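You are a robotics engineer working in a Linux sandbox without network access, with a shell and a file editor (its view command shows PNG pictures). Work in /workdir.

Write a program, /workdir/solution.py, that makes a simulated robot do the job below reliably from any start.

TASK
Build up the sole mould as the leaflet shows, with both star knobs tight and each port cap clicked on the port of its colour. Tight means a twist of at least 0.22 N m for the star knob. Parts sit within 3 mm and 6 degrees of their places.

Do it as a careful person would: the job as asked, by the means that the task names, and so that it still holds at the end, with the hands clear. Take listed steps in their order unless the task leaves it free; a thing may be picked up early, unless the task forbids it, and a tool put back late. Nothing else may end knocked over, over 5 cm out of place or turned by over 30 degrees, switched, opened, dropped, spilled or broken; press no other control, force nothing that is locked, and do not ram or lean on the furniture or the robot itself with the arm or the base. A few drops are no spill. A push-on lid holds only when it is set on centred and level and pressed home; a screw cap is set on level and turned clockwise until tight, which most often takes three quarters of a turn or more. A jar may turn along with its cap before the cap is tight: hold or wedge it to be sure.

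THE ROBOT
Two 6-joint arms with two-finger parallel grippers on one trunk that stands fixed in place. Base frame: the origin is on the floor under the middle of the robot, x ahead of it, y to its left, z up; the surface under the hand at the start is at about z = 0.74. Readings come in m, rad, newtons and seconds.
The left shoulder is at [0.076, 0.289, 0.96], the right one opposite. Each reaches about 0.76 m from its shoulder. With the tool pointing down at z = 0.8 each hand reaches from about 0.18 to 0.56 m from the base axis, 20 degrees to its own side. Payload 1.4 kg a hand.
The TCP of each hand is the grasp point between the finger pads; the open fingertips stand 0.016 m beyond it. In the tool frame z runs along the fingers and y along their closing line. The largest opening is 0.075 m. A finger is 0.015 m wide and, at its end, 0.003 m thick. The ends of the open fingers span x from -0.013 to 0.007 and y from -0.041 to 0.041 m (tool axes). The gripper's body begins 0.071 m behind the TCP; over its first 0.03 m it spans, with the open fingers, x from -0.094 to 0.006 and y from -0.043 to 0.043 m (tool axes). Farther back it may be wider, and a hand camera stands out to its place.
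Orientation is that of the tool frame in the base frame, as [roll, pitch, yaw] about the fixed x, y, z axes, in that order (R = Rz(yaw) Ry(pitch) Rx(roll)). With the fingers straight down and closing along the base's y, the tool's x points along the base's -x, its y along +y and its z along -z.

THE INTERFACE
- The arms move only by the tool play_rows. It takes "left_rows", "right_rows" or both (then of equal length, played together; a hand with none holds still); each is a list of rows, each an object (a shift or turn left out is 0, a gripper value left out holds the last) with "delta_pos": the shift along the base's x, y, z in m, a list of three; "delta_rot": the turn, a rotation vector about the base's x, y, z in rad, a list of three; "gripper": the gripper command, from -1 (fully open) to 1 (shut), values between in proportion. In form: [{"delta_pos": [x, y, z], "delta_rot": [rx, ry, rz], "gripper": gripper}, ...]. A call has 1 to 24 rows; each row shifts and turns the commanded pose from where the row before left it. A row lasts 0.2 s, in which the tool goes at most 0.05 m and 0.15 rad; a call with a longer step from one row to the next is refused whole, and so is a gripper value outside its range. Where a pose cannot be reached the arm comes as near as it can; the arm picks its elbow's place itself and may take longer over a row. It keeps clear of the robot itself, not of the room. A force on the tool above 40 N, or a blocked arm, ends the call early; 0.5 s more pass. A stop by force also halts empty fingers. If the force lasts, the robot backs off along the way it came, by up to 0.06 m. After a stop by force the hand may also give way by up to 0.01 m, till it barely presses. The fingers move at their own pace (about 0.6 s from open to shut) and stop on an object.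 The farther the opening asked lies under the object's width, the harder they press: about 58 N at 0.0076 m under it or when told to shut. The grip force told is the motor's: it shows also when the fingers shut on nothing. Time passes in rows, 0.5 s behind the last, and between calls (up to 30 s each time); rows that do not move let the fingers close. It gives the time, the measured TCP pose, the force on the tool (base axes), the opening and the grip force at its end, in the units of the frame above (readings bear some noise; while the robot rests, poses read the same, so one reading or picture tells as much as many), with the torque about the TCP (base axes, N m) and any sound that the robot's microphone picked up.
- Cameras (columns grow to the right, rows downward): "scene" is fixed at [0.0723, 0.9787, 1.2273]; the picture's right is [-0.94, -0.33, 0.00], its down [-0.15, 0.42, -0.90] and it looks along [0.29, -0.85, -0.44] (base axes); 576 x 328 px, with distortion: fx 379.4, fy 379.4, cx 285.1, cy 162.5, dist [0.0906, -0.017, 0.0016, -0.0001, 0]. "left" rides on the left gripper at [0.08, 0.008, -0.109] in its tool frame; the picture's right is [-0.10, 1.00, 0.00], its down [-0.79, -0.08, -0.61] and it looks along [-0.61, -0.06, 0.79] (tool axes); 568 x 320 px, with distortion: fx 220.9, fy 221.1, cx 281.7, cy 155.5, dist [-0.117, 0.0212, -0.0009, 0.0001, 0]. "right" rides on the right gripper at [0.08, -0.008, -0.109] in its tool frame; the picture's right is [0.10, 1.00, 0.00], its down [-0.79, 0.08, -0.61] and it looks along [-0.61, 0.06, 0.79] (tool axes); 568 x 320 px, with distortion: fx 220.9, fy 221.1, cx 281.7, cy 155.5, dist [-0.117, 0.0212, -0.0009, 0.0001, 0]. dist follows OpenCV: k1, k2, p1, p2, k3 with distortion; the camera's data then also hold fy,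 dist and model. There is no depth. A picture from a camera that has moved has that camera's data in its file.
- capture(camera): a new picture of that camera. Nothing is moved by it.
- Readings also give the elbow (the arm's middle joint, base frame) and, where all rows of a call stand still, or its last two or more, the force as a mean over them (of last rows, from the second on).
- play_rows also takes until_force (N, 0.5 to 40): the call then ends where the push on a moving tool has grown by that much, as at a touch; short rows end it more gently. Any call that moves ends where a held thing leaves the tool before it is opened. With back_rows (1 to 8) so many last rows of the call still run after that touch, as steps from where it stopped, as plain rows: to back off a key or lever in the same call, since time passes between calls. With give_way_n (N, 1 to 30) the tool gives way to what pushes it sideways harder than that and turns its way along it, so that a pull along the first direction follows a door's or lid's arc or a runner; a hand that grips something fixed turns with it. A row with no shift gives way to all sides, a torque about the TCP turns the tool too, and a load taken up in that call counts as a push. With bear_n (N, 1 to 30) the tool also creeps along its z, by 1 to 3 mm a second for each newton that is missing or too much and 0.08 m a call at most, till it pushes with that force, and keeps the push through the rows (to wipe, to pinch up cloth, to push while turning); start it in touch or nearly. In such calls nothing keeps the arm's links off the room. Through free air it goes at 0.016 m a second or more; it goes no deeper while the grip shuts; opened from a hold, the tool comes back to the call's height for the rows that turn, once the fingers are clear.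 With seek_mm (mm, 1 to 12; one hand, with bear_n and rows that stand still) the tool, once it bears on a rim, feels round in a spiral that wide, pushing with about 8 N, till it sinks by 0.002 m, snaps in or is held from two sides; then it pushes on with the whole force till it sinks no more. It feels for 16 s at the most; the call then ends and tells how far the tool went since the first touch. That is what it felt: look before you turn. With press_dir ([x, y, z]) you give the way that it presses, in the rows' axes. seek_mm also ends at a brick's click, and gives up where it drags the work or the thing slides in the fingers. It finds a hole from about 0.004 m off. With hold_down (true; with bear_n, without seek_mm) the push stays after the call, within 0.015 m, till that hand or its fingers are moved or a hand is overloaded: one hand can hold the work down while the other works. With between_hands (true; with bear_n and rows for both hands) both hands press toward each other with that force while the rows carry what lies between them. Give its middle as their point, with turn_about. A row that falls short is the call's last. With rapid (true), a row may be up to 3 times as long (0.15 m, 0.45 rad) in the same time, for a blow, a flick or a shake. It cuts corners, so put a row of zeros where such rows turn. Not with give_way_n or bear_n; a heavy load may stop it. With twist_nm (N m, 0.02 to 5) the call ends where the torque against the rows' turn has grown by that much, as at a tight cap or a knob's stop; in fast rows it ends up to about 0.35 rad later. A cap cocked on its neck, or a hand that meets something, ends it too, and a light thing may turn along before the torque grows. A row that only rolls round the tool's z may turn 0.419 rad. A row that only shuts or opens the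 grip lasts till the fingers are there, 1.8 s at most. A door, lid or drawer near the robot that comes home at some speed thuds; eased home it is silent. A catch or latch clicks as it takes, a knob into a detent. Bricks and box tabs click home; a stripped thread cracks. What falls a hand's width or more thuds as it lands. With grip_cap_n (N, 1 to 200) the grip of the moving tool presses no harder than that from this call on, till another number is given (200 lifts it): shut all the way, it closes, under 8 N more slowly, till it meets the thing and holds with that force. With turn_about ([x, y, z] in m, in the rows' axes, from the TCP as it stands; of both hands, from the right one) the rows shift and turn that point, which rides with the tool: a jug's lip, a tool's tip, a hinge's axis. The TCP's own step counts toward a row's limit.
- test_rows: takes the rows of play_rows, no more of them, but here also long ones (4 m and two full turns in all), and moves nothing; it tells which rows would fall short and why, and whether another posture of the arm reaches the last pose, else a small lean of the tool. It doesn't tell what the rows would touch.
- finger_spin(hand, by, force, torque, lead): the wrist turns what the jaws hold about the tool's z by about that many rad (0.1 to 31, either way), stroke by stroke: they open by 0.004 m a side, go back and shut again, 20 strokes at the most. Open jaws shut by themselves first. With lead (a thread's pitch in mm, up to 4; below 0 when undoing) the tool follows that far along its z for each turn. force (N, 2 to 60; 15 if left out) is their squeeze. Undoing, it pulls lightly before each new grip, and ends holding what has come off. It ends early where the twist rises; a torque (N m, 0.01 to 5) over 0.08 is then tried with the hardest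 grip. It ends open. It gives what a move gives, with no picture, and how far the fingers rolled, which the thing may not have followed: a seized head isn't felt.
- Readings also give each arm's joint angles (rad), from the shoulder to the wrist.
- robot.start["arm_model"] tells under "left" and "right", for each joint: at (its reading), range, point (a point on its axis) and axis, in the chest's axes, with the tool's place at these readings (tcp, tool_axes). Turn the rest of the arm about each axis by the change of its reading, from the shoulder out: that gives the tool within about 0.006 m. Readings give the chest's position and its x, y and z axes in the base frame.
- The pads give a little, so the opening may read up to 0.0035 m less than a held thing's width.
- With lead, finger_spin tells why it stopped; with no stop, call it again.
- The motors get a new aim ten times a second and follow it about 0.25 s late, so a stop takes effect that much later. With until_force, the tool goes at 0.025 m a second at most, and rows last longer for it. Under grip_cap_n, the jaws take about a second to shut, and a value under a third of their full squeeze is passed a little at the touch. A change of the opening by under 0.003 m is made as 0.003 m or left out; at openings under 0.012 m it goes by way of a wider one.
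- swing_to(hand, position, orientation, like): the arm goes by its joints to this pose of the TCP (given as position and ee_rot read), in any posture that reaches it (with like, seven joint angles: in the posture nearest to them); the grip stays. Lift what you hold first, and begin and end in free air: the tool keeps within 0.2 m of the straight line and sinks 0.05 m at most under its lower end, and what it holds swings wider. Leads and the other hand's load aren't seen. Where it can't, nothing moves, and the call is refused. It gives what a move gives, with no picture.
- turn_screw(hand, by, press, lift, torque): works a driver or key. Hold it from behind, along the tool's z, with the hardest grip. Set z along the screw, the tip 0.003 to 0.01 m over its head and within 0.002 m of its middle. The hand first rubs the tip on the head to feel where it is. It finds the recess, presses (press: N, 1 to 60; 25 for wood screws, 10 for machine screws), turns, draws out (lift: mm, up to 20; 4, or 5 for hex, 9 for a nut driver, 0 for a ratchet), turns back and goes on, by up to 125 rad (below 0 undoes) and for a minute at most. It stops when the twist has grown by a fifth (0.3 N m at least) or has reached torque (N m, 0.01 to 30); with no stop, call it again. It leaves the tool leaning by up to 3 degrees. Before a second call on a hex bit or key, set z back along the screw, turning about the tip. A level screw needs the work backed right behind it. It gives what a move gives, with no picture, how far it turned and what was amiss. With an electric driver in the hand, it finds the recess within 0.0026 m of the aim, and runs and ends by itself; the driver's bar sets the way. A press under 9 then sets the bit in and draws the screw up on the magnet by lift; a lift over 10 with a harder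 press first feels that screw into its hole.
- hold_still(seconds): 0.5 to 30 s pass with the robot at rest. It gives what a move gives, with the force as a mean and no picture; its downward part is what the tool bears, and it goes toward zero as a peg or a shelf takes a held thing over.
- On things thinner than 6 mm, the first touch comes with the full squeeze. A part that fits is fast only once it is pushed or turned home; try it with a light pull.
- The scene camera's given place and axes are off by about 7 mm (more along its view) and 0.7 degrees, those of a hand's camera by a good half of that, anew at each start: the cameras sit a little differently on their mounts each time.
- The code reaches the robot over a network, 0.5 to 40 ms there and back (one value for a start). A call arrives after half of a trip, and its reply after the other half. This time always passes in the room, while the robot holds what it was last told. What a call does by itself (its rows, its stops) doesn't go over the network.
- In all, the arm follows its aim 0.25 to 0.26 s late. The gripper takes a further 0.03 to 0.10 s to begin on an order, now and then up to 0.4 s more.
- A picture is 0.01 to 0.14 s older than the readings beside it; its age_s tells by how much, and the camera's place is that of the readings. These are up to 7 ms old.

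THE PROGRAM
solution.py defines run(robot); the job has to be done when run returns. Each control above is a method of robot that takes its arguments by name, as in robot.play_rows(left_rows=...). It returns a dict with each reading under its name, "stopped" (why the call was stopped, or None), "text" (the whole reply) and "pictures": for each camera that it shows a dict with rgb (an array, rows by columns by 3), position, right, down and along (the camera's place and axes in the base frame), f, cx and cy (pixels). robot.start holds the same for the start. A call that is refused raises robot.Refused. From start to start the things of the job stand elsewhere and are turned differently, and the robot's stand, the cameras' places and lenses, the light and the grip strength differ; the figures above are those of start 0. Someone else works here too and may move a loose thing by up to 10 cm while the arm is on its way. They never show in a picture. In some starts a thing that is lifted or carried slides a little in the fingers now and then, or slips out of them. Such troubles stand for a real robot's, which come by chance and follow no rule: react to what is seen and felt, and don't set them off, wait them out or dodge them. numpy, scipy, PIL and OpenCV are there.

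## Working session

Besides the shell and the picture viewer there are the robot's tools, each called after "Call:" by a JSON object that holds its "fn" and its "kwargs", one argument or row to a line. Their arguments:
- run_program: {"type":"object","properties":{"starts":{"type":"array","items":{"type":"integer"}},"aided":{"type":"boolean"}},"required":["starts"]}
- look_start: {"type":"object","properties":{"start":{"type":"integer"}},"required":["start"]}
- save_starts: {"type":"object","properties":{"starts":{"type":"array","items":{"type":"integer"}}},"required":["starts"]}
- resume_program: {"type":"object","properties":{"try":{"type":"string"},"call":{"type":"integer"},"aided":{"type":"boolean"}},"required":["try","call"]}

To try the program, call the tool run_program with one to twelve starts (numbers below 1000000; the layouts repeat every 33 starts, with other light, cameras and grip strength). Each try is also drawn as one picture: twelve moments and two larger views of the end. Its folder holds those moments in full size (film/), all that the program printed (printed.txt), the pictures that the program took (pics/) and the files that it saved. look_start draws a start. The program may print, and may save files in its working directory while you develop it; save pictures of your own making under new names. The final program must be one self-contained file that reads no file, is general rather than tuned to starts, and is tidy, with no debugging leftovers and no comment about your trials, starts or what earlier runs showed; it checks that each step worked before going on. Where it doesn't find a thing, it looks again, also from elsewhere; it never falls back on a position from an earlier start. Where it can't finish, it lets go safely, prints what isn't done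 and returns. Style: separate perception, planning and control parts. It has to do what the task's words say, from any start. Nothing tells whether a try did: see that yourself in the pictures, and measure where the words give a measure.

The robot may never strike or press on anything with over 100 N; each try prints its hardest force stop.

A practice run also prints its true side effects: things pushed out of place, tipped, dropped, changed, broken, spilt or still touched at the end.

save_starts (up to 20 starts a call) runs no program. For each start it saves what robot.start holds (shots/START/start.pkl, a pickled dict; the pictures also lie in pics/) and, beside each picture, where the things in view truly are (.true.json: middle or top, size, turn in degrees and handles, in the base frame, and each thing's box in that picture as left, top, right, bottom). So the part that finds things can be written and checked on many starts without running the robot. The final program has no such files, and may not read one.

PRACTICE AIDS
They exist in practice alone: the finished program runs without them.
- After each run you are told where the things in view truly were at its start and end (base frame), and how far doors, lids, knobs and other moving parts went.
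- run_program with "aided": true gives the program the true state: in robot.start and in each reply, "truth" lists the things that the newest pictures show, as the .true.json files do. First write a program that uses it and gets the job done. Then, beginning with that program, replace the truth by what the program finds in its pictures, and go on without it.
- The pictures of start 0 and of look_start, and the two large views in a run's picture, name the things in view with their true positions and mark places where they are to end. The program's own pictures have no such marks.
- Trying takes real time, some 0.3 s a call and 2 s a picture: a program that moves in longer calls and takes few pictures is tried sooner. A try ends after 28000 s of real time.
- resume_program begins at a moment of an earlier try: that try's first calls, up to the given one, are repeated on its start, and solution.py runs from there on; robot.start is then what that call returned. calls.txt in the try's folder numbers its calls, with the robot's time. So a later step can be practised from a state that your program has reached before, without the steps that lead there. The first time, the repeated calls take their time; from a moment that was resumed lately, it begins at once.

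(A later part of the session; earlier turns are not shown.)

```bash
cd /workdir && cat src/a_geometry.py src/b_robot.py src/c_mould.py
```

```text
"""Builds up the sole mould with two arms and their hand cameras.

The file has five parts: geometry, models (robot and mould), perception, planning and control,
followed by the job itself. Lengths are metres unless multiplied by MM; poses are 4x4 matrices.
"""
import copy
import functools
import itertools
from collections import namedtuple

import cv2
import numpy as np
from scipy.interpolate import CubicSpline
from scipy.spatial import ConvexHull
from scipy.spatial.transform import Rotation

MM = 1e-3
DEG = np.pi / 180
HANDS = ('left', 'right')
TABLE = 0.74


class Trouble(Exception):
    """A step did not work out."""


# ======================================================================================
# Geometry
# ======================================================================================

def pose(rotation=np.eye(3), position=(0, 0, 0)):
    T = np.eye(4)
    T[:3, :3], T[:3, 3] = rotation, position
    return T


def shift(x=0., y=0., z=0.):
    return pose(position=(x, y, z))


def turn(axis, angle):
    """Rotation about the x (0), y (1) or z (2) axis."""
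    T, i, j = np.eye(4), (axis + 1) % 3, (axis + 2) % 3
    T[i, i] = T[j, j] = np.cos(angle)
    T[j, i], T[i, j] = np.sin(angle), -np.sin(angle)
    return T


def flat(x, y, z, yaw):
    return shift(x, y, z) @ turn(2, yaw)


def yaw_of(T):
    return np.arctan2(T[1, 0], T[0, 0])


def lean_of(T):
    """Angle between a frame's z axis and the vertical."""
    return np.arccos(np.clip(T[2, 2], -1, 1))


def inv(T):
    return pose(T[:3, :3].T, -T[:3, :3].T @ T[:3, 3])


def apply(T, points):
    return np.asarray(points, float) @ T[:3, :3].T + T[:3, 3]


def from_twist(v):
    return pose(cv2.Rodrigues(np.array(v[3:], float))[0], v[:3])


def to_twist(T):
    return np.r_[T[:3, 3], Rotation.from_matrix(T[:3, :3]).as_rotvec()]


def adjoint(T):
    """Carries a twist (shift, turn) from frame T into T's parent frame."""
    R, (x, y, z) = T[:3, :3], T[:3, 3]
    A = np.zeros((6, 6))
    A[:3, :3] = A[3:, 3:] = R
    A[:3, 3:] = np.array([[0, -z, y], [z, 0, -x], [-y, x, 0]]) @ R
    return A


def difference(goal, T):
    """Shift and rotation vector, both in the parent's axes, that take T to goal."""
    return np.r_[goal[:3, 3] - T[:3, 3], to_twist(goal @ inv(T))[3:]]


def displaced(T, step):
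    """The inverse of difference()."""
    return pose(from_twist(step)[:3, :3] @ T[:3, :3], T[:3, 3] + step[:3])


def spread(mm, degrees):
    """Covariance of a twist from standard deviations, one or three of each kind."""
    return np.diag(np.r_[np.ones(3) * mm * MM, np.ones(3) * degrees * DEG] ** 2)


def unit(v):
    return v / (np.linalg.norm(v, axis=-1, keepdims=True) + 1e-12)


def norm(v):
    return np.linalg.norm(v, axis=-1)


def circle(x, y, radius, n=16):
    a = np.arange(n) * 2 * np.pi / n
    return np.c_[x + radius * np.cos(a), y + radius * np.sin(a)]


def box(x0, x1, y0, y1):
    return np.array([(x0, y0), (x1, y0), (x1, y1), (x0, y1)], float)


def along(points, step, closed=True):
    """Points about one step apart on a polyline, with their tangents."""
    points = np.asarray(points, float)
    ends = np.roll(points, -1, 0) if closed else points[1:]
    samples = [(a + (b - a) * (k + .5) / n, unit(b - a)) for a, b in zip(points, ends)
               for n in [max(1, round(norm(b - a) / step))] for k in range(n)]
    return np.array([s[0] for s in samples]), np.array([s[1] for s in samples])


class Solids:
    """A union of convex solids, each given as planes n.x + d <= 0."""

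    def __init__(self, pieces):
        self.pieces = list(pieces)
        self.planes = np.vstack(self.pieces) if self.pieces else np.array([[0, 0, 1, 1e3]])
        self.firsts = np.cumsum([0] + [len(p) for p in self.pieces[:-1]])

    def __add__(self, other):
        return Solids(self.pieces + other.pieces)

    def placed(self, T, grown=0.):
        return Solids(p @ inv(T) - (0, 0, 0, grown) for p in self.pieces)

    def distance(self, points):
        """A lower bound of each point's distance; negative inside."""
        heights = points @ self.planes[:, :3].T + self.planes[:, 3]
        return np.maximum.reduceat(heights, self.firsts, axis=-1).min(-1)

    def hide(self, points, eye):
        """Whether the straight way from each point to the eye passes through a solid."""
        here = points @ self.planes[:, :3].T + self.planes[:, 3]
        rate = self.planes @ np.r_[eye, 1] - here + 1e-12
        crossing = -here / rate
        enters = np.maximum.reduceat(np.where(rate < 0, crossing, 0), self.firsts, axis=1)
        leaves = np.minimum.reduceat(np.where(rate > 0, crossing, 1), self.firsts, axis=1)
        return (np.maximum(enters, 0) < np.minimum(leaves, 1)).any(1)


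def hull(points):
    """The planes of the convex hull of some points."""
    return np.unique(ConvexHull(points).equations.round(7), axis=0)


# ======================================================================================
# Models
# ======================================================================================

class Shape:
    """A rigid body: solids for clearance and occlusion, edges for fitting. Built in mm."""

    def __init__(self):
        self.solids = Solids([])
        self.corners = []
        self.edges = np.zeros((0, 13))      # point, tangent, both face normals, crease shows
        self.barrels = []                   # x, y, radius, bottom, top of round sides

    def solid(self, corners):
        self.corners.append(np.array(corners) * MM)
        self.solids += Solids([hull(self.corners[-1])])
        return self

    def edge(self, points, tangents, one, other, crease):
        n = len(points)
        faces = [np.broadcast_to(f, (n, 3)) for f in (one, other)]
        self.edges = np.vstack([self.edges, np.c_[points * MM, tangents, *faces, np.full(n, crease)]])
        return self

    def rim(self, outline, z, step, up=1, crease=True, closed=True):
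        """The edge of a level face; the outline runs anticlockwise round the material."""
        points, tangents = along(np.c_[outline, np.full(len(outline), z)], step, closed)
        return self.edge(points, tangents, (0, 0, up), np.cross(tangents, (0, 0, 1)), crease)

    def hole(self, x, y, radius, z, up=1):
        return self.rim(circle(x, y, radius * 1.035, 12)[::-1], z, 99, up)

    def block(self, outline, bottom, top):
        return self.solid([(*p, z) for p in outline for z in (bottom, top)])

    def prism(self, outline, bottom, top, step, crease=True):
        self.rim(outline, top, step, 1, crease).rim(outline, bottom, step, -1, crease)
        return self.block(outline, bottom, top)

    def cylinder(self, radius, bottom, top, lower=(0, 0), upper=(0, 0), x=0, y=0):
        """A cylinder whose ends may be chamfered, each by a width and a height."""
        profile = [(0, bottom), (radius - lower[0], bottom), (radius, bottom + lower[1]),
                   (radius, top - upper[1]), (radius - upper[0], top), (0, top)]
        profile = np.array(list(dict.fromkeys(profile)), float)
        normals, ring = unit(np.diff(profile, axis=0))[:, ::-1] * (1, -1), circle(0, 0, 1, 8 + 2 * int(radius))
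        for (r, z), *faces in zip(profile[1:-1], normals, normals[1:]):
            self.edge(np.c_[r * ring + (x, y), z + 0 * ring[:, 0]], np.c_[ring[:, ::-1] * (-1, 1), 0 * ring[:, 0]],
                      *(np.c_[out * ring, up + 0 * ring[:, 0]] for out, up in faces), False)
        self.barrels.append(np.array([x, y, radius, bottom + lower[1], top - upper[1]]) * MM)
        return self.solid([(*p, z) for r, z in profile[1:-1] for p in circle(x, y, r, 10)])

    def outline(self, eye):
        """Points and tangents of the edges that an eye, given in the body's frame, can see."""
        e = self.edges
        one, other = (((eye - e[:, :3]) * e[:, k:k + 3]).sum(1) > 0 for k in (6, 9))
        rows = [e[(one != other) | (one & other & (e[:, 12] > 0)), :6]]
        for x, y, radius, bottom, top in self.barrels:
            away = eye[:2] - (x, y)
            if norm(away) > 1.5 * radius:
                n = max(1, int((top - bottom) / (3 * MM)))
                for side in (-1, 1):
                    a = np.arctan2(away[1], away[0]) + side * np.arccos(radius / norm(away))
                    rows.append([(x + radius * np.cos(a), y + radius * np.sin(a),
                                  bottom + (top - bottom) * (k + .5) / n, 0, 0, 1) for k in range(n)])
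        rows = np.vstack(rows)
        rows = rows[~self.solids.placed(np.eye(4), -0.5 * MM).hide(rows[:, :3], eye)]
        return rows[:, :3], rows[:, 3:]


# Sections of a finger in the tool frame: z, back x, front x, thickness (mm).
FINGER = np.array([(15.7, -4.4, 6.5, 2.8), (8.2, -11.4, 6.9, 4.2), (0, -18.4, 7, 5.5), (-10, -27, 7, 7.6),
                   (-20, -37, 7.3, 10.7), (-32, -49, 7.3, 15.9), (-45, -63, 7, 21.7), (-57, -97, 7, 24.4),
                   (-71, -97, 7, 24.4)])
PALM = box(-94, 8, -50, 50), -105, -66
OPEN = 75 * MM


def gripper_shape(width):
    """Fingers and palm at an opening, with the finger edges that the hand's camera sees."""
    shape, half = Shape(), width / MM / 2
    for side in (-1, 1):
        for a, b in ((0, 3), (3, 6), (6, 7), (7, 8)):
            shape.solid([(x, side * (half + t), z) for z, back, front, thick in FINGER[[a, b]]
                         for x in (back, front) for t in (0, thick)])
        outer = [(6.9, 3.1, 14), (6.8, 4.6, 6), (7.2, 5.8, -2), (6.5, 7.6, -10), (7.4, 10.7, -20),
                 (7.3, 15.9, -32), (7, 21.7, -45)]
        inner = [(2.7, 0, 15.8), (-4.4, 0, 15.7), (-11.4, 0, 8.2), (-18.4, 0, -.1), (-24.1, 0, -11.4)]
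        for line in (outer, inner, [(6.8, .6, 15.4), (6.9, 2.5, 15.4)]):
            points = (np.array(line) + (0, half, 0)) * (1, side, 1)
            shape.edge(*along(points, 3, False), (1, 0, 0), (1, 0, 0), True)
    return shape.block(*PALM)


@functools.lru_cache(32)
def gripper_skin(width):
    """Points on the fingers, the palm, the wrist and the camera, dense enough to test clearance with."""
    points, body = [], box(-97, 10, -46, 46)
    for z in (15.7, 12, 8, 4, 0, -5, -10, -16, -23, -30, -37, -45, -51, -57, -68):
        back, front, thick = (np.interp(-z, -FINGER[:, 0], FINGER[:, k]) for k in (1, 2, 3))
        corners = [(back, 0), (front, 0), (front, thick), (back, thick * (1 if z < -50 else .6))]
        section = np.vstack([corners, along(corners, 14)[0]]) + (0, width / MM / 2)
        points += [(x, side * y, z) for x, y in section for side in (-1, 1)]
    points += [(x, y, -66) for x in np.linspace(-98, 10, 10) for y in np.linspace(-45, 45, 9)]
    points += [(*p, z) for p in np.vstack([body, along(body, 16)[0]]) for z in (-85, -105)]
    points += [(*p, z) for p in circle(-44, 0, 40, 14) for z in (-130, -160, -190)]
    points += [(x, y, z) for x, z in ((72, -112), (80, -106), (89, -100), (97, -109), (105, -120), (86, -136), (50, -116),
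                                      (30, -116)) for y in (-22, -11, 0, 11, 22)]
    return np.array(points) * MM


class Linkage:
    """The nominal kinematics of one arm, in six joint angles."""
    AXES = (2, 1, 1, 1, 0, 2)
    LINKS = [shift(), shift(.02), shift(z=.264), shift(-.06, 0, .245), shift(z=.0741), shift()]
    TOOL = shift(.0444, 0, .1662)
    MASSES = ((1, (0, 0, .13), 1.2), (2, (-.05, 0, .13), 1.), (3, (0, 0, .04), .45),
              (4, (0, 0, .02), .4), (5, (0, 0, .07), .7))
    LOW = np.array([-1.9, -1.1, .5, -1.5, -1.3, -2.02])
    HIGH = np.array([1.9, 2., 2.85, 1.5, 1.3, 2.02])
    EASE = np.array([.3, .3, .45, .1, .3, .15])

    def __init__(self, hand, chest):
        self.origin = np.array(chest) + (.06, .3 if hand == 'left' else -.3, 0)

    def frames(self, q):
        """The frame of every joint, then that of the tool."""
        frames = [shift(*self.origin)]
        for link, axis, angle in zip(self.LINKS, self.AXES, q):
            frames.append(frames[-1] @ link @ turn(axis, angle))
        return frames[1:] + [frames[-1] @ self.TOOL]

    def twists(self, frames):
        """What each joint's turning does, as columns in the base frame."""
        axes = np.array([F[:3, a] for F, a in zip(frames, self.AXES)])
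        return np.c_[np.cross([F[:3, 3] for F in frames[:6]], axes), axes].T

    def gravity(self, q, load):
        """The joint torques that the arm's weight and a load at the TCP cause."""
        frames = self.frames(q)
        twists, torque = self.twists(frames), np.zeros(6)
        for k, centre, mass in self.MASSES + ((6, (0, 0, 0), load),):
            x, y, _ = apply(frames[k], centre)
            torque[:k + 1] += np.array([0, 0, -1, -y, x, 0]) @ twists[:, :k + 1] * 9.81 * mass
        return torque

    def angles(self, T):
        """Joint angles for one tool pose or a stack of them, limits aside; NaN out of reach."""
        R = T[..., :3, :3]
        x, y, z = np.moveaxis(T[..., :3, 3] - R @ self.TOOL[:3, 3] - self.origin, -1, 0)
        q0 = np.arctan2(y, x)
        radial = np.cos(q0)[..., None] * R[..., 0, :] + np.sin(q0)[..., None] * R[..., 1, :]
        across = np.cos(q0)[..., None] * R[..., 1, :] - np.sin(q0)[..., None] * R[..., 0, :]
        pitch = np.arctan2(radial[..., 2], R[..., 2, 2]) % (2 * np.pi)
        upper, fore, wrist = self.LINKS[2][2, 3], self.LINKS[3][:3, 3], self.LINKS[4][2, 3]
        out = np.hypot(x, y) - self.LINKS[1][0, 3] - wrist * np.sin(pitch)
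        up = z - wrist * np.cos(pitch)
        c = (out ** 2 + up ** 2 - upper ** 2 - fore @ fore) / (2 * upper * norm(fore))
        bend = np.arccos(np.where(abs(c) <= 1, c, np.nan))
        q1 = np.arctan2(out, up) - np.arctan2(norm(fore) * np.sin(bend), upper + norm(fore) * c)
        q2 = bend - np.arctan2(fore[0], fore[2])
        return np.stack([q0, q1, q2, pitch - q1 - q2, -np.arcsin(np.clip(across[..., 2], -1, 1)),
                         np.arctan2(across[..., 0], across[..., 1])], -1)

    def strain(self, q):
        """A cost for postures near a joint's limit or near full stretch; infinite beyond."""
        room = np.minimum(q - self.LOW, self.HIGH - q)
        cost = (np.maximum(1 - room / self.EASE, 0) ** 2).sum(-1)
        return np.where((room > 0).all(-1), cost, np.inf)


def tool_pose(position, yaw=0., tilt=0., roll=0.):
    """Fingers down, the camera towards the robot at yaw 0; tilt points them away from the camera."""
    return flat(*position, yaw) @ turn(1, np.pi - tilt) @ turn(0, roll)


PLATFORM = Shape().block(box(-150, 170, -460, 460), 800, 872).block(box(-150, 115, -365, 365), 872, 1060)


BASE_HEIGHT, BOARD_HEIGHT = 22, 8
SOLE = np.array([(26.9, 28.8), (15.2, 27.4), (3.5, 25.7), (-8.2, 23.9), (-20, 22.9), (-31.8, 22.7), (-43.6, 22.3),
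                 (-55.4, 21.1), (-66.3, 16.8), (-73.6, 7.8), (-74.8, -3.9), (-69.5, -14.2), (-59.4, -20.2),
                 (-47.8, -22.2), (-36, -22.9), (-24.2, -23.7), (-12.4, -24.7), (-.7, -26), (11.1, -27.6),
                 (22.8, -28.6), (34.6, -28.2), (46.3, -26.1), (57.3, -21.8), (66.7, -14.8), (73.3, -5),
                 (75.5, 6.5), (71.3, 17.3), (61.8, 24.1), (50.5, 27.4), (38.7, 28.8)])
PIN_HOLES = [(x, y) for x in (-80, 80) for y in (-42, 42)]
STUDS = [(-113, 0), (113, 0)]
PORTS = {'red': (-118, -56), 'blue': (118, -56)}
DOWELS = [(-62, 0), (-40, 0), (-18, 0), (12, 0), (34, 3), (60, 3)]
RACK_PINS, RACK_SPRUE, RACK_HEIGHT = [(115, y) for y in (100, 58, 16, -26)], (115, -85), 14


def smooth(outline, n):
    spline = CubicSpline(np.arange(len(outline) + 1), np.vstack([outline, outline[:1]]), bc_type='periodic')
    return spline(np.arange(n) * len(outline) / n)


def base_shape():
    """The mould base; its origin is the middle of its top, x runs from heel to toe."""
    shape = Shape().prism(box(-135, 135, -75, 75), -20, 0, 6, crease=False).rim(smooth(SOLE, 90), .3, 99)
    for x, y in PIN_HOLES:
        shape.hole(x, y, 5.33, 0)
    for x, y in PORTS.values():
        shape.rim(circle(x, y, 13.72), .45, 99).block(circle(x, y, 4.8, 8), 0, 14)
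    for x, y in STUDS:
        shape.block(circle(x, y, 4.3, 8), 0, 48)
    for x, y in DOWELS:
        shape.block(circle(x, y, 3.3, 6), 0, 9)
    return shape


def board_shape(depth, width):
    return Shape().prism(box(-depth / 2, depth / 2, -width / 2, width / 2), -BOARD_HEIGHT, 0, 8, crease=False)


def sole_outline(grown):
    points = smooth(SOLE, 400)
    return points + grown * unit(np.roll(points, -1, 0) - np.roll(points, 1, 0))[:, ::-1] * (1, -1)


def sole_side(side):
    """One long side of the inserts' outline, from heel to toe."""
    points = sole_outline(-.2)
    points = np.roll(points, -points[:, 0].argmin(), 0)
    tip = points[:, 0].argmax()
    return points[:tip + 1] if side < 0 else np.vstack([points[tip:], points[:1]])[::-1]


def resampled(line, step):
    lengths = np.r_[0, np.cumsum(norm(np.diff(line, axis=0)))]
    at = np.linspace(0, lengths[-1], max(2, round(lengths[-1] / step) + 1))
    return np.c_[np.interp(at, lengths, line[:, 0]), np.interp(at, lengths, line[:, 1])]


def insert_shape(x0, x1, holes):
    """The piece of the sole between two cuts, centred between them."""
    sides = [sole_side(side) for side in (-1, 1)]
    sides = [np.c_[x, np.interp(x, *s.T)] for s in sides for x in [np.linspace(max(x0, s[0, 0]), min(x1, s[-1, 0]), 300)]]
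    middle = np.array([(x0 + x1) / 2, 0])
    fine, coarse = (np.vstack([resampled(sides[0], step), resampled(sides[1], step)[::-1]]) - middle for step in (3, 14))
    fine = fine[norm(fine - np.roll(fine, 1, 0)) > .1]
    shape = Shape().rim(fine, 12, 3).rim(fine, 0, 3, -1).block(coarse, 0, 12)
    for x, y, radius in holes:
        shape.hole(x - middle[0], y, radius, 12).hole(x - middle[0], y, radius, 0, -1)
    return shape


def ring_shape(side):
    """The side ring on the base's -y or +y side; its origin lies midway between its holes."""
    points = sole_outline(.9)
    points = np.roll(points, -np.argmax(points[:, 1] * side < 0), 0)
    curve = resampled(points[points[:, 1] * side > .25], 4)[::-1]
    outline = np.vstack([curve, np.array([(95, .25), (95, 55), (-95, 55), (-95, .25)]) * side]) - (0, 42 * side)
    shape = Shape().rim(outline, 24, 4).rim(outline, 0, 8, -1)
    steps = np.vstack([(-95 * side, .25 * side), resampled(curve, 16), (95 * side, .25 * side)]) - (0, 42 * side)
    for a, b in zip(steps, steps[1:]):
        shape.block([a, b, (b[0], 13 * side), (a[0], 13 * side)], 0, 24)
    for x in (-80, 80):
        shape.hole(x, 0, 5.5, 24)
    return shape


def plate_shape():
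    """The core plate; its origin is the middle of the face that rests on the rings."""
    half = np.array([(95, -55), (95, -15), (127, -15), (127, 15), (95, 15), (95, 55)])
    shape = Shape().rim(np.vstack([half, -half]), 8, 6).rim(np.vstack([half, -half]), 0, 12, -1)
    shape.block(box(-95, 95, -55, 55), 0, 8).block(box(-127, 127, -15, 15), 0, 8).block(SOLE[::3] * .9, -8, 0)
    for x, y, radius in [(*p, 5.5) for p in PIN_HOLES] + [(*p, 4.6) for p in STUDS] + [(50, 0, 6.3)]:
        shape.hole(x, y, radius, 8)
    shape.prism(box(-39.5, 21, -7.7, 7.7), 21.2, 35, 3, crease=False)
    return shape.block(box(-39, -29, -5, 5), 8, 21).block(box(9, 19, -5, 5), 8, 21)


def knob_shape():
    shape, arc = Shape().cylinder(9, 0, 11, (.5, .5)), np.linspace(-75, 75, 6) * DEG
    centres = circle(0, 0, 10, 5)
    outline = np.array([c + 8.15 * np.array([np.cos(k * 72 * DEG + a), np.sin(k * 72 * DEG + a)])
                        for k, c in enumerate(centres) for a in arc])
    shape.rim(outline, 24.4, 99, 1, False).rim(outline, 11.6, 99, -1, False)
    for centre in centres:
        shape.barrels.append(np.r_[centre, 8, 11.6, 24.4] * MM)
        shape.block(circle(*centre, 8, 8), 11, 25)
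    return shape.block(centres, 11, 25).hole(0, 0, 4, 0, -1)


def leaflet_shape():
    """The leaflet on its stand, as steps; its origin is the middle of its lower edge."""
    shape = Shape()
    for k in range(15):
        shape.block(box(10 * k - 4, 170, -216, 216), 0, 20 * k + 22)
    return shape


class Kind:
    """What the parts of one kind have in common.

    symmetry: how many turns about its z axis look alike (0: round). rests: the pitches, in degrees,
    at which it can lie on a level surface. grips: across which faces it is held, as middle, axis of the
    closing line, and width. leeway: how far it may lean when it is let go and still right itself.
    props: how high above the surface it may lie. ends: the heights of the end with a spot in its middle and of
    the plain end, and a radius outside that spot. painted: which of its solids have the paint.
    """

    def __init__(self, shape, paint, symmetry, rests, grips, mass=0., leeway=0, props=(0,), ends=None, slotted=False,
                 painted=slice(None)):
        self.shape, self.paint, self.symmetry, self.mass = shape, paint, symmetry, mass
        self.leeway, self.props, self.ends, self.slotted = leeway * DEG, np.array(props) * MM, ends, slotted
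        self.rests = np.array(rests) * DEG
        lines = {'x': turn(2, np.pi / 2), 'y': np.eye(4), 'z': turn(0, np.pi / 2)}
        self.grips = [(shift(*np.array(middle) * MM) @ lines[axis], width * MM) for middle, axis, width in grips]
        self.corners = np.vstack(shape.corners)
        self.middle = (self.corners.min(0) + self.corners.max(0)) / 2
        self.radius = norm(self.corners - self.middle).max()
        self.body = np.vstack([.7 * corners + .3 * corners.mean(0) for corners in shape.corners[painted]])

    def accepts(self, find, margin=0.):
        return find.paint > .4 and find.share > (.78 if self.paint == 'metal' else .48) + margin

    def resting(self, x, y, level, yaw, pitch):
        """Its pose when it lies with its middle over a point."""
        R = turn(2, yaw) @ turn(1, -pitch)
        middle = apply(R, self.middle)
        return shift(x - middle[0], y - middle[1], level - apply(R, self.corners)[:, 2].min()) @ R

    def yaws(self, pitch, step):
        """The turns about the vertical that look different at that pitch."""
        repeats = self.symmetry if abs(np.sin(pitch)) < .1 else 1
        return np.arange(0, 2 * np.pi / repeats - 1e-6, step) if repeats else [0.]


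def round_grips(width, heights, length=None):
    """Grips across a round part at some heights, and from end to end."""
    return [((0, 0, z), 'y', width) for z in heights] + ([((0, 0, length / 2), 'z', length)] if length else [])


def cap_kind(colour):
    shape = Shape().cylinder(8.85, 0, 23.2, upper=(.6, .6)).hole(0, 0, 4.85, 0, -1)
    return Kind(shape, colour, 0, (0, 90, 180), round_grips(17.7, (13, 17), 23.2), leeway=18, ends=(0, 23.2, 6.8))


KINDS = {
    'heel': Kind(insert_shape(-76.5, -28.5, [(-62, 0, 3.4), (-40, 0, 3.4)]), 'metal', 1, (0,),
                 [((9, 0, 7), 'y', 44.5), ((.7, -1, 7), 'x', 46.5)], slotted=True),
    'waist': Kind(insert_shape(-27.5, 21.5, [(-18, 0, 3.4), (-3, 0, 7.35), (12, 0, 3.4)]), 'metal', 1, (0,),
                  [((0, -.3, 7), 'y', 52), ((0, 0, 7), 'x', 49)], slotted=True),
    'toe': Kind(insert_shape(22.5, 76.5, [(34, 3, 3.4), (60, 3, 3.4)]), 'metal', 1, (0,),
                [((-13, .4, 7), 'y', 57), ((-.6, 4, 7), 'x', 52.8)], slotted=True),
    'vent': Kind(Shape().cylinder(6.95, 0, 13.2, (1, 1), (.5, .5)).rim(circle(0, 0, 3.6, 10), 13.2, 99), 'brass', 0, (0, 90, 180),
                 round_grips(13.8, (4, 7, 10), 13.2), leeway=22, ends=(13.2, 0, 5.2)),
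    'pin': Kind(Shape().cylinder(5, 0, 58, (1.3, 2), (1.5, 3)), 'steel', 0, (0, 90), round_grips(10, (34, 44), 58)),
    'outer ring': Kind(ring_shape(-1), 'metal', 1, (0,), [((0, 1.7, 19), 'y', 29.5)], mass=.45),
    'inner ring': Kind(ring_shape(1), 'metal', 1, (0,), [((0, -2, 19), 'y', 30)], mass=.45),
    'plate': Kind(plate_shape(), 'metal', 1, (0,), [((0, 0, 28), 'y', 15.6), ((-9.2, 0, 28), 'x', 60.5)],
                  mass=.6, painted=slice(2), props=(5, 0)),
    'sprue': Kind(Shape().cylinder(5.9, 0, 8, (1.8, 1.8)).cylinder(12, 8, 22).hole(0, 0, 7, 22), 'brass', 0, (0, 90, 180),
                  round_grips(24, (12, 15)) + [((4, 0, 11), 'z', 22)], leeway=8),
    'collar': Kind(Shape().cylinder(11.9, 0, 8).hole(0, 0, 4.65, 8).hole(0, 0, 4.65, 0, -1), 'slate', 0, (0, 90),
                   round_grips(24, (5, 6)) + [((8, 0, 4), 'z', 8)], leeway=30),
    'knob': Kind(knob_shape(), 'black', 5, (0, 58, 90, 180), [((.95, 0, 18), 'x', 34.1), ((2, 0, 18), 'y', 35), ((3, 0, 12.5), 'z', 25)],
                 leeway=12, painted=slice(1, None)),
    'red cap': cap_kind('red'),
    'blue cap': cap_kind('blue'),
}
LEAFLET = leaflet_shape()
LANDMARKS = {
    'base': base_shape(),
    'parts board': board_shape(300, 260).block(box(99.5, 131.5, -120, 120), 0, RACK_HEIGHT),
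    'plates board': board_shape(310, 270),
}

# The leaflet's steps: the kind of part and its seat on the base, then heights above that seat: where the part
# first touches, below which it is past all rims, and where it is let go.
Step = namedtuple('Step', 'kind seat entry engaged release')
STEPS = [Step(kind, shift(*np.array(seat) * MM), *np.array(heights) * MM) for kind, seat, heights in [
    ('heel', (-52.5, 0, 0), (9, 6, 0)),
    ('waist', (-3, 0, 0), (12, 6, 0)),
    ('toe', (49.5, 0, 0), (12, 6, 0)),
    ('vent', (-3, 0, 0), (12, 9, 6.5)),
    *[('pin', (*hole, -16), (16, 12, 0)) for hole in PIN_HOLES],
    ('outer ring', (0, -42, 0), (42, 37, 0)),
    ('inner ring', (0, 42, 0), (42, 37, 0)),
    ('plate', (0, 0, 24), (24, 14, 0)),
    ('sprue', (50, 0, 24), (8, 5, 0)),
    *[('collar', (*stud, 32), (16, 13, 0)) for stud in STUDS],
    *[('knob', (*stud, 40), (8, 5, 0)) for stud in STUDS],
    *[(colour + ' cap', (*port, 0), (14, 11, 0)) for colour, port in PORTS.items()]]]
```

```bash
cd /workdir && cat src/f_planning.py src/g_control.py
```

```text
# ======================================================================================
# Planning
# ======================================================================================

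HOVER = 40 * MM
CLEARANCE = 14 * MM
CLUTTER = TABLE + 38 * MM       # a part that has not been found may reach this high
STROKE_STEP = .135
FIRST_TURN = 70 * DEG           # a knob is turned at least this far before it is first let go
SLACKS = np.array([0, 2, 4, 8]) * MM
TOUCHES = np.array([(0, 0, 3), (0, 0, 8), (0, 0, 11), (0, 0, 13), (3, 0, 13)]) * MM


class Grasp(namedtuple('Grasp', 'tool touch width')):
    """The tool's pose in a part's frame, and where in the tool frame the fingers touch the part."""

    @property
    def contact(self):
        return self.tool @ shift(*self.touch)

    @property
    def held(self):
        return inv(self.tool)

    @property
    def cost(self):
        return (self.touch[2] / (16 * MM)) ** 2 + abs(self.touch[0]) / (6 * MM)


def opening_for(width):
    return min(OPEN, width + 18 * MM)


def closing_skin(width):
    """The gripper, opened for a part of that width, and the room that its fingertips sweep as they close."""
    tips = [skin[skin[:, 2] > 0] for skin in (gripper_skin(width), gripper_skin((width + opening_for(width)) / 2))]
    return np.vstack([gripper_skin(opening_for(width)), *tips])


@functools.cache
def grasps_for(kind):
    """The ways to hold a part: each grip, from each direction round the closing line, more or less deep."""
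    tumbles, grasps = len(kind.rests) > 1, []
    for grip, width in kind.grips:
        endwise = abs(grip[2, 1]) > .5
        angles = np.arange(-165, 181, 15) if endwise else np.arange(-172.5, 181, 7.5) if tumbles else np.arange(-45, 46, 7.5)
        if endwise and not kind.symmetry:
            angles = (-90, -30, 0, 30, 90)
        skins = np.vstack([gripper_skin(opening_for(width)), gripper_skin(width + 8 * MM)])
        for side, angle, touch in itertools.product((0, np.pi) if kind.symmetry or endwise else (0,), angles, TOUCHES):
            tool = grip @ turn(2, side) @ tool_pose((0, 0, 0), 0, angle * DEG) @ shift(*-touch)
            if kind.shape.solids.distance(apply(tool, skins)).min() > 1.5 * MM:
                grasps.append(Grasp(tool, touch, width))
    return grasps


def spins_of(kind):
    """Turns about its z axis that leave a part as it was."""
    count = kind.symmetry or 24
    return np.array([turn(2, 2 * np.pi * k / count) for k in range(count)])


def levelled(kind, T):
    """The same pose of a round part, with its y axis level."""
    return T if kind.symmetry or lean_of(T) < 3 * DEG else T @ turn(2, np.arctan2(T[2, 1], T[2, 0]))


class Planner:
    """Rates tool poses and finds ways for the arms, against the scene as it stands."""

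    def __init__(self, scene, but=None):
        self.scene, self.calibration = scene, scene.calibration
        self.relief = scene.relief(but)
        self.near, self.wide, self.safe = (self.relief.widened(margin * MM) for margin in (2, 12, 12))
        self.safe.height = np.maximum(self.safe.height, CLUTTER)

    def costs(self, hand, tools, skin, steep=58 * DEG, hover=HOVER):
        """What it costs to come down to each of a stack of tool poses; infinite where that cannot be."""
        linkage, flat_tools = self.calibration.linkages[hand], tools.reshape(-1, 4, 4)
        tilt = np.arccos(np.clip(-flat_tools[:, 2, 2], -1, 1))
        roll = abs(flat_tools[:, 2, 1])
        cost = np.where((tilt < steep) & (roll < .4), (tilt / (35 * DEG)) ** 2 + 2 * roll, np.inf)
        for lift in (0, hover):
            ok = np.isfinite(cost)
            cost[ok] += linkage.strain(self.calibration.angles(hand, shift(z=lift) @ flat_tools[ok])) / 2
        for relief, points, least, ease in ((self.near, skin[skin[:, 2] > -12 * MM], 1.2 * MM, 1.5 * MM),
                                            (self.near, skin[skin[:, 2] <= -12 * MM], 3 * MM, 5 * MM)):
            ok = np.isfinite(cost)
            room = relief.clearance(flat_tools[ok], points) - least
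            cost[ok] += np.where(room > 0, np.maximum(1 - room / ease, 0) ** 2, np.inf)
        return cost.reshape(tools.shape[:-2])

    def raised(self, hand, q, lift):
        """A posture with the tool that much higher, drawn in and tilted where the arm needs it."""
        linkage = self.calibration.linkages[hand]
        T, inward = linkage.frames(q)[-1], -np.array([np.cos(q[0]), np.sin(q[0]), 0])
        for pull in np.arange(0, .15, .005):
            higher = linkage.angles(shift(*inward * pull) @ shift(z=lift) @ T)
            if higher[2] > min(q[2], linkage.LOW[2]) - 1e-6:
                return np.clip(higher, np.minimum(linkage.LOW, q), np.maximum(linkage.HIGH, q))
        return q

    def room(self, hand, postures, points):
        tools = np.array([self.calibration.true_frames(hand, q, 0)[-1] for q in postures])
        return self.safe.clearance(tools, points).min()

    def way(self, hand, start, goal, points):
        """Postures that lead up from one posture, then over everything to another; points ride on the tool."""
        lifts = [next((h for h in np.arange(0, .16, .01) if self.room(hand, [self.raised(hand, q, h)], points) > CLEARANCE), .1)
                 for q in (start, goal)]
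        most, best = 0, None
        for more, detour in itertools.product(np.arange(0, .15, .02), (False, True)):
            up, down = ([self.raised(hand, q, h) for h in np.linspace(0, lift + more, 1 + int(np.ceil((lift + more) / .03)))]
                        for q, lift in zip((start, goal), lifts))
            middle = [np.r_[q[0], .25, 1.5, 1.2, q[4:]] for q in (up[-1], down[-1])] * detour
            across = [up[-1], *middle, down[-1]]
            room = self.room(hand, np.vstack([np.linspace(a, b, 3 + int(norm(b - a) / .06)) for a, b in zip(across, across[1:])]), points)
            if room > most:
                most, best = room, (up[1:], middle + down[::-1])
            if room > CLEARANCE:
                break
        if best is None:
            raise Trouble(f'no clear way for the {hand} arm')
        return best

    def poke(self, point, opening):
        """The hand and the tool pose with which to set the fingertips on a point."""
        tips = [(tilt, (FINGER[0, 2 if tilt > 0 else 1] if tilt else FINGER[0, 1:3].mean(), 0, FINGER[0, 0])) for tilt in range(-10, 41, 10)]
        tools = np.array([tool_pose(point, yaw * DEG, tilt * DEG) @ shift(*-np.array(tip) * MM) for yaw in range(0, 360, 15) for tilt, tip in tips])
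        costs = {hand: self.costs(hand, shift(z=6 * MM) @ tools, gripper_skin(opening), hover=25 * MM) for hand in HANDS}
        hand = min(HANDS, key=lambda hand: costs[hand].min())
        if not np.isfinite(costs[hand].min()):
            raise Trouble('no room for the fingertips')
        return hand, tools[costs[hand].argmin()]

    def stroke(self, kind, seat):
        """The hand and its tool poses, in the seat's frame, for the longest clockwise turn that it can give a knob."""
        (grip, width), best = kind.grips[0], (-np.inf, None, None)
        for hand, tilt in itertools.product(HANDS, np.arange(-10, 41, 10) * DEG):
            tools = np.array([tool_pose((0, 0, grip[2, 3]), yaw, tilt) @ shift(z=-5 * MM) for yaw in np.arange(0, -4 * np.pi, -STROKE_STEP)])
            easy = self.costs(hand, seat @ tools, closing_skin(width), hover=15 * MM) < .35 + (tilt / (35 * DEG)) ** 2
            ends = np.flatnonzero(np.diff(np.r_[0, easy, 0])).reshape(-1, 2)
            for first, last in ends:
                if (last - first) * STROKE_STEP - 3 * abs(tilt) > best[0] and last - first > 3:
                    best = (last - first) * STROKE_STEP - 3 * abs(tilt), hand, tools[first:last]
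        if best[1] is None:
            raise Trouble('no room to turn the knob')
        return best[1:]

    def viewpoints(self, point, distance):
        """Tool poses from which a hand's camera sees a point at about that distance, with their costs."""
        found = []
        for hand, farther in itertools.product(HANDS, (0, .015, .03, .05)):
            camera = self.calibration.mount(hand)
            aims = [shift(*-apply(camera, unit(np.array([x, -.22, 1])) * (distance + farther))) for x in (-.4, 0, .4)]
            tools = np.array([tool_pose(point, yaw * DEG, tilt * DEG) @ aim for aim in aims
                              for yaw in range(0, 360, 15) for tilt in range(-30, 31, 10)])
            tools = tools[np.isfinite(self.calibration.linkages[hand].strain(self.calibration.angles(hand, tools)))]
            tools = tools[self.safe.clearance(tools, gripper_skin(OPEN)) > CLEARANCE + MM]
            cost = self.costs(hand, tools, gripper_skin(OPEN), hover=0) + farther / .025
            found += [(c, hand, T, unit((T @ camera)[:3, 3] - point)) for c, T in zip(cost, tools) if np.isfinite(c)]
        return found


class Route:
    """How a part gets to its seat: at once, or by way of free spots where it is set down and taken anew."""

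    def __init__(self, planner, part, seat):
        self.planner, self.part, self.kind, self.seat = planner, part, part.kind, seat
        self.regrasp = 6. if part.name == 'pin' else 3.
        self.grasps = grasps_for(self.kind)
        self.stations, self.onward = [], None

    def rate(self, hand, poses, grasps, slacks=(0,)):
        """Costs by pose of the part and by grasp; poses is a stack for all grasps, or one for each.

        At a price, the tool may stay higher by one of the slacks.
        """
        tools = poses.reshape(len(poses), -1, 4, 4) @ np.array([g.tool for g in grasps])
        cost, widths = np.empty(tools.shape[:2]), np.array([g.width for g in grasps])
        for width in set(widths):
            cost[:, widths == width] = np.min([self.planner.costs(hand, shift(z=slack) @ tools[:, widths == width], closing_skin(width))
                                               + slack / (2 * MM) for slack in slacks], 0)
        return cost

    def free_spots(self, T):
        """Level places, not too close together, that have room for the part in the attitude of pose T."""
        planner, radius = self.planner, self.kind.radius
        outline = hull(apply(T, self.kind.corners)[:, :2])
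        foot = grid_points(-radius, radius, -radius, radius, min(radius / 3, .012))
        foot = foot[(foot[:, :2] @ outline[:, :2].T + outline[:, 2]).max(1) < 4 * MM]
        points, under = self.places, self.places[:, None] + foot
        free = (planner.wide.at(under).max(1) < points[:, 2] + MM) & (self.sunk.at(under).min(1) > points[:, 2] - MM)
        points, spots = points[free], []
        points = points[planner.scene.on_table(points[:, None] + foot, .02).all(1)]
        while len(points) and len(spots) < 8:
            spots.append(points[0])
            points = points[norm(points - points[0]) > .06]
        return spots

    def list_places(self):
        """Points on the table and the boards; the uncrowded ones between the arms come first."""
        relief = self.planner.relief
        points = grid_points(.24, .56, -.3, .6, .01)
        points[:, 2] = relief.at(points)
        points = points[points[:, 2] < TABLE + (BOARD_HEIGHT + 1) * MM]
        crowding = (relief.at(points[:, None] + grid_points(-.05, .05, -.05, .05, .01)) - points[:, 2:]).clip(0, .03).mean(1)
        self.places = points[np.argsort(norm(points[:, :2] - (.35, 0)) + 30 * crowding)]
        self.sunk = relief.widened(-6 * MM)

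    def leaning(self, poses, grasps):
        """By pose and grasp, how a part is let go to come to rest in that pose; it may lean to spare the hand a steep tilt."""
        contacts = np.array([g.contact for g in grasps])
        placed = poses[:, None] @ contacts
        tilt = np.arctan2(-placed[..., 2, 0], -placed[..., 2, 2])
        lean = np.sign(tilt) * np.clip(abs(tilt) - 30 * DEG, 0, self.kind.leeway)
        turns = np.tile(np.eye(4), (*lean.shape, 1, 1))
        turns[..., :3, :3] = Rotation.from_rotvec(lean.reshape(-1, 1) * (0, 1, 0)).as_matrix().reshape(*lean.shape, 3, 3)
        leant = placed @ turns @ np.linalg.inv(contacts)
        leant[..., 2, 3] = -(leant[..., 2, :3] @ self.kind.corners.T).min(-1)
        return leant

    def put_costs(self, hand, grasps, slacks=(0,)):
        """For each station and grasp, the cost and the pose of setting the part down there."""
        costs, poses = [], []
        for variants, spots in self.stations:
            options = self.leaning(variants, grasps)
            askew = np.arccos(np.clip((options[..., 2, :3] * variants[:, None, 2, :3]).sum(-1), -1, 1))
            for spot in spots:
                cost = self.rate(hand, shift(*spot) @ options, grasps, slacks) + 3 * askew
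                costs.append(cost.min(0))
                poses.append(shift(*spot) @ options[cost.argmin(0), np.arange(len(grasps))])
        return np.array(costs), np.array(poses)

    def plan_stations(self, pitch):
        """Adds free spots at which the part can rest at that pitch, and finds what it costs to go on from each."""
        kind = self.kind
        self.list_places()
        for yaw in kind.yaws(pitch, 30 * DEG if pitch or kind.symmetry == 1 else np.pi):
            T = kind.resting(0, 0, 0, yaw, pitch)
            self.stations.append((T @ spins_of(kind), self.free_spots(T)[:4 if pitch else 8]))
        poses = [shift(*spot) @ variants for variants, spots in self.stations for spot in spots]
        if not poses:
            raise Trouble('no free spot on the table')
        take = {h: np.array([self.rate(h, T, self.grasps).min(0) for T in poses]) + [g.cost for g in self.grasps] for h in HANDS}
        put = {h: self.put_costs(h, self.grasps)[0] for h in HANDS}
        for _ in range(3):
            self.onward = self.regrasp + np.min([(take[h] + self.holding[h]).min(1) for h in HANDS], 0)
            self.holding = {h: np.minimum(self.holding[h], (put[h] + self.onward[:, None]).min(0)) for h in HANDS}

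    def seat_costs(self, hand, grasps, slacks=(0,)):
        """Costs by spin and grasp. A push along the fingers is the surest."""
        slant = np.array([np.arccos(np.clip(-g.tool[2, 2], -1, 1)) for g in grasps])
        turns = (0, -FIRST_TURN / 2, -FIRST_TURN) if self.part.name == 'knob' else (0,)
        costs = [self.rate(hand, self.seat @ turn(2, angle) @ spins_of(self.kind), grasps, slacks) for angle in turns]
        return np.mean(costs, 0) + (slant / (30 * DEG)) ** 2

    def pick(self):
        """The hand, the part's pose and the grasp to begin with."""
        poses = levelled(self.kind, self.part.pose) @ spins_of(self.kind)
        first = {h: self.rate(h, poses, self.grasps) + [g.cost for g in self.grasps] for h in HANDS}
        self.holding = {h: self.seat_costs(h, self.grasps).min(0) for h in HANDS}
        for stops, pitch in enumerate((0, np.pi / 2) if lean_of(self.part.pose) > 45 * DEG else (0,), 1):
            if min((first[h] + self.holding[h]).min() for h in HANDS) > stops * (self.regrasp + 1.5):
                self.plan_stations(pitch)
        hand = min(HANDS, key=lambda h: (first[h] + self.holding[h]).min())
        total = first[hand] + self.holding[hand]
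        if not np.isfinite(total.min()):
            raise Trouble(f'no way to take the {self.part.name} to its seat')
        spin, index = np.unravel_index(total.argmin(), total.shape)
        self.total = total.min()
        return hand, poses[spin], self.grasps[index]

    def put(self, hand, grasp, may_seat=True):
        """Where a held part goes next: whether that is its seat, and its pose there."""
        seat = self.seat_costs(hand, [grasp], SLACKS)[:, 0] + (0 if may_seat else np.inf)
        if not self.stations and not np.isfinite(seat.min()):
            self.plan_stations(0)
        if self.stations:
            cost, poses = self.put_costs(hand, [grasp], SLACKS)
            total = cost[:, 0] + np.minimum(self.onward, 50)
            if total.min() < seat.min():
                return False, poses[total.argmin(), 0]
        if not np.isfinite(seat.min()):
            raise Trouble(f'no place to put the {self.part.name}')
        return True, self.seat @ spins_of(self.kind)[seat.argmin()]


# ======================================================================================
# Control
# ======================================================================================

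class Dropped(Trouble):
    """The held part has left the fingers."""


def read_pose(reply, hand):
    return pose(Rotation.from_euler('xyz', reply[hand + '_ee_rot']).as_matrix(), reply[hand + '_position'])


def picture_pose(picture):
    left, _, right = np.linalg.svd(np.array([picture['right'], picture['down'], picture['along']], float).T)
    return pose(left @ right, picture['position'])


class Arm:
    """Moves one arm in the calibrated frame.

    In free air, rows are worked out from the readings, which takes up the sag. In touch with the work
    the joints serve as springs: the arm keeps count of its aim, and the aim's lead over the readings
    both sets and tells the forces.
    """
    STIFFNESS = np.array([80., 80., 80., 10., 10., 10.])

    def __init__(self, robot, hand, calibration):
        self.robot, self.hand, self.calibration = robot, hand, calibration
        self.linkage, self.reply = calibration.linkages[hand], robot.start
        self.load, self.held_width, self.aim = 0., None, None

    def note(self, *words):
        self.robot.note(*words)

    @property
    def posture(self):
        return self.linkage.angles(read_pose(self.reply, self.hand))

    @property
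    def tool(self):
        return self.calibration.tool(self.hand, self.posture, self.load)

    @property
    def width(self):
        return self.reply[self.hand + '_grip_width']

    def posture_for(self, T):
        q = self.calibration.angles(self.hand, T, self.load)
        if not np.isfinite(q).all():
            raise Trouble(f'out of reach for the {self.hand} arm')
        return q

    def play(self, steps, opening=None, **options):
        """Plays steps (shift, rotation vector) as rows. Tells why it stopped early, if it did."""
        rows = [{'delta_pos': [float(v) for v in step[:3]], 'delta_rot': [float(v) for v in step[3:]]} for step in steps]
        if opening is not None:
            rows[0]['gripper'] = float(1 - 2 * min(opening, OPEN) / OPEN)
        for first in range(0, len(rows), 24):
            self.reply = self.robot.play_rows(**{self.hand + '_rows': rows[first:first + 24]}, **options)
            if self.reply['stopped']:
                self.aim = None
            if self.held_width is not None and self.width < self.held_width - 5 * MM:
                raise Dropped('the part has slipped out')
            if self.reply['stopped']:
                return self.reply['stopped']
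        return None

    # ---- in free air -----------------------------------------------------------------------

    def follow(self, postures, pace=1., opening=None):
        """Goes along straight lines in joint space through some postures."""
        postures, self.aim = [self.posture, *postures], None
        fine = np.vstack([np.linspace(a, b, 2 + int(norm(b - a) / .05))[:-1] for a, b in zip(postures, postures[1:])] + [postures[-1]])
        moves = np.array(self.steps_between(fine))
        times = np.r_[0, np.cumsum(np.maximum(norm(moves[:, :3]) / .046, norm(moves[:, 3:]) / .14) / pace + 1e-9)]
        at = np.linspace(0, times[-1], 2 + int(times[-1]))
        stopped = self.play(self.steps_between(np.array([np.interp(at, times, column) for column in fine.T]).T), opening)
        if stopped:
            raise Trouble(f'the {self.hand} arm was stopped: {stopped}')

    def steps_between(self, postures):
        poses = [self.linkage.frames(q)[-1] for q in postures]
        return [difference(b, a) for a, b in zip(poses, poses[1:])]

    def line(self, T, stride=15 * MM):
        """Goes straight to a pose."""
        self.aim = None
        self.bear(T, stride=stride)
        self.aim = None

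    def settle(self, T, tolerance=.5 * MM, tries=3):
        """Corrects the tool's place until it is near a pose; its height matters less."""
        for _ in range(tries):
            miss = difference(T, self.tool)
            if norm(miss[:3] * (1, 1, .3)) < tolerance and norm(miss[3:]) < tolerance / .07:
                break
            self.line(displaced(self.tool, .75 * miss))

    # ---- in touch ----------------------------------------------------------------------------

    def wound(self, T, push, at):
        """The aim that holds the tool at a pose while it pushes down with a force at a point."""
        q = self.posture_for(T)
        twists = self.linkage.twists(self.calibration.true_frames(self.hand, q, 0))
        x, y, _ = T[:3, 3] if at is None else at
        return q + push * np.array([0, 0, -1, -y, x, 0]) @ twists / self.STIFFNESS

    def bear(self, T, push=0., at=None, stride=3 * MM):
        """Moves the aim to a pose, and beyond it for a push; the push counts from when the arm was last free."""
        start, self.aim = self.posture if self.aim is None else self.aim, self.wound(T, push, at)
        step, = self.steps_between([start, self.aim])
        count = 1 + int(max(norm(step[:3]) / stride, norm(step[3:]) / min(.08, 10 * stride)))
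        return self.play([step / count] * count)

    def lower(self, T, at, force, floor=-np.inf):
        """Lowers the tool towards a pose, or to a floor above it. Gives the height that is left, measured at a point.

        While it sticks it pushes harder, up to the force that a function allows at that height.
        """
        point, push = apply(inv(T), at), 0
        height = apply(self.tool, point)[2] - at[2]
        while height > floor + MM:
            stopped = self.bear(shift(z=max(height - 7 * MM, floor - MM, -3 * MM)) @ T, push, at)
            before, height = height, apply(self.tool, point)[2] - at[2]
            self.note(f'    lower {push:.0f} N', show(difference(self.tool @ shift(*point), T @ shift(*point))), stopped or self.exerts(at)[2].round(1), self.reply['text'].count('click') or '')
            if stopped or before - height < MM and push >= force(height):
                break
            push += (2 + push / 4) * (before - height < MM)
        return height

    def sweep(self, poses, push=0., **options):
        """Moves the aim through some poses, one for each row."""
        aims = [self.posture if self.aim is None else self.aim] + [self.wound(T, push, None) for T in poses]
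        self.aim = aims[-1]
        return self.play(self.steps_between(aims), **options)

    def exerts(self, at):
        """The force that the tool exerts, and its moment about a point."""
        twists = self.linkage.twists(self.calibration.true_frames(self.hand, self.posture, 0))
        return np.linalg.solve((adjoint(shift(*-at)) @ twists).T, self.STIFFNESS * (self.aim - self.posture))

    # ---- fingers and camera --------------------------------------------------------------------

    def hold(self, mass):
        """Takes note of a part of that mass between the fingers, or of none."""
        self.held_width, self.load, self.aim = None if mass is None else self.width, mass or 0., None

    def open(self, width=OPEN):
        self.hold(None)
        self.play([np.zeros(6)], width)

    def close(self, force=60):
        self.play([np.zeros(6)], 0., grip_cap_n=force)
        return self.width

    def look(self):
        picture = self.robot.capture(camera=self.hand)['pictures'][self.hand]
        return View(picture, self.hand, self.posture, self.width, self.load)
```

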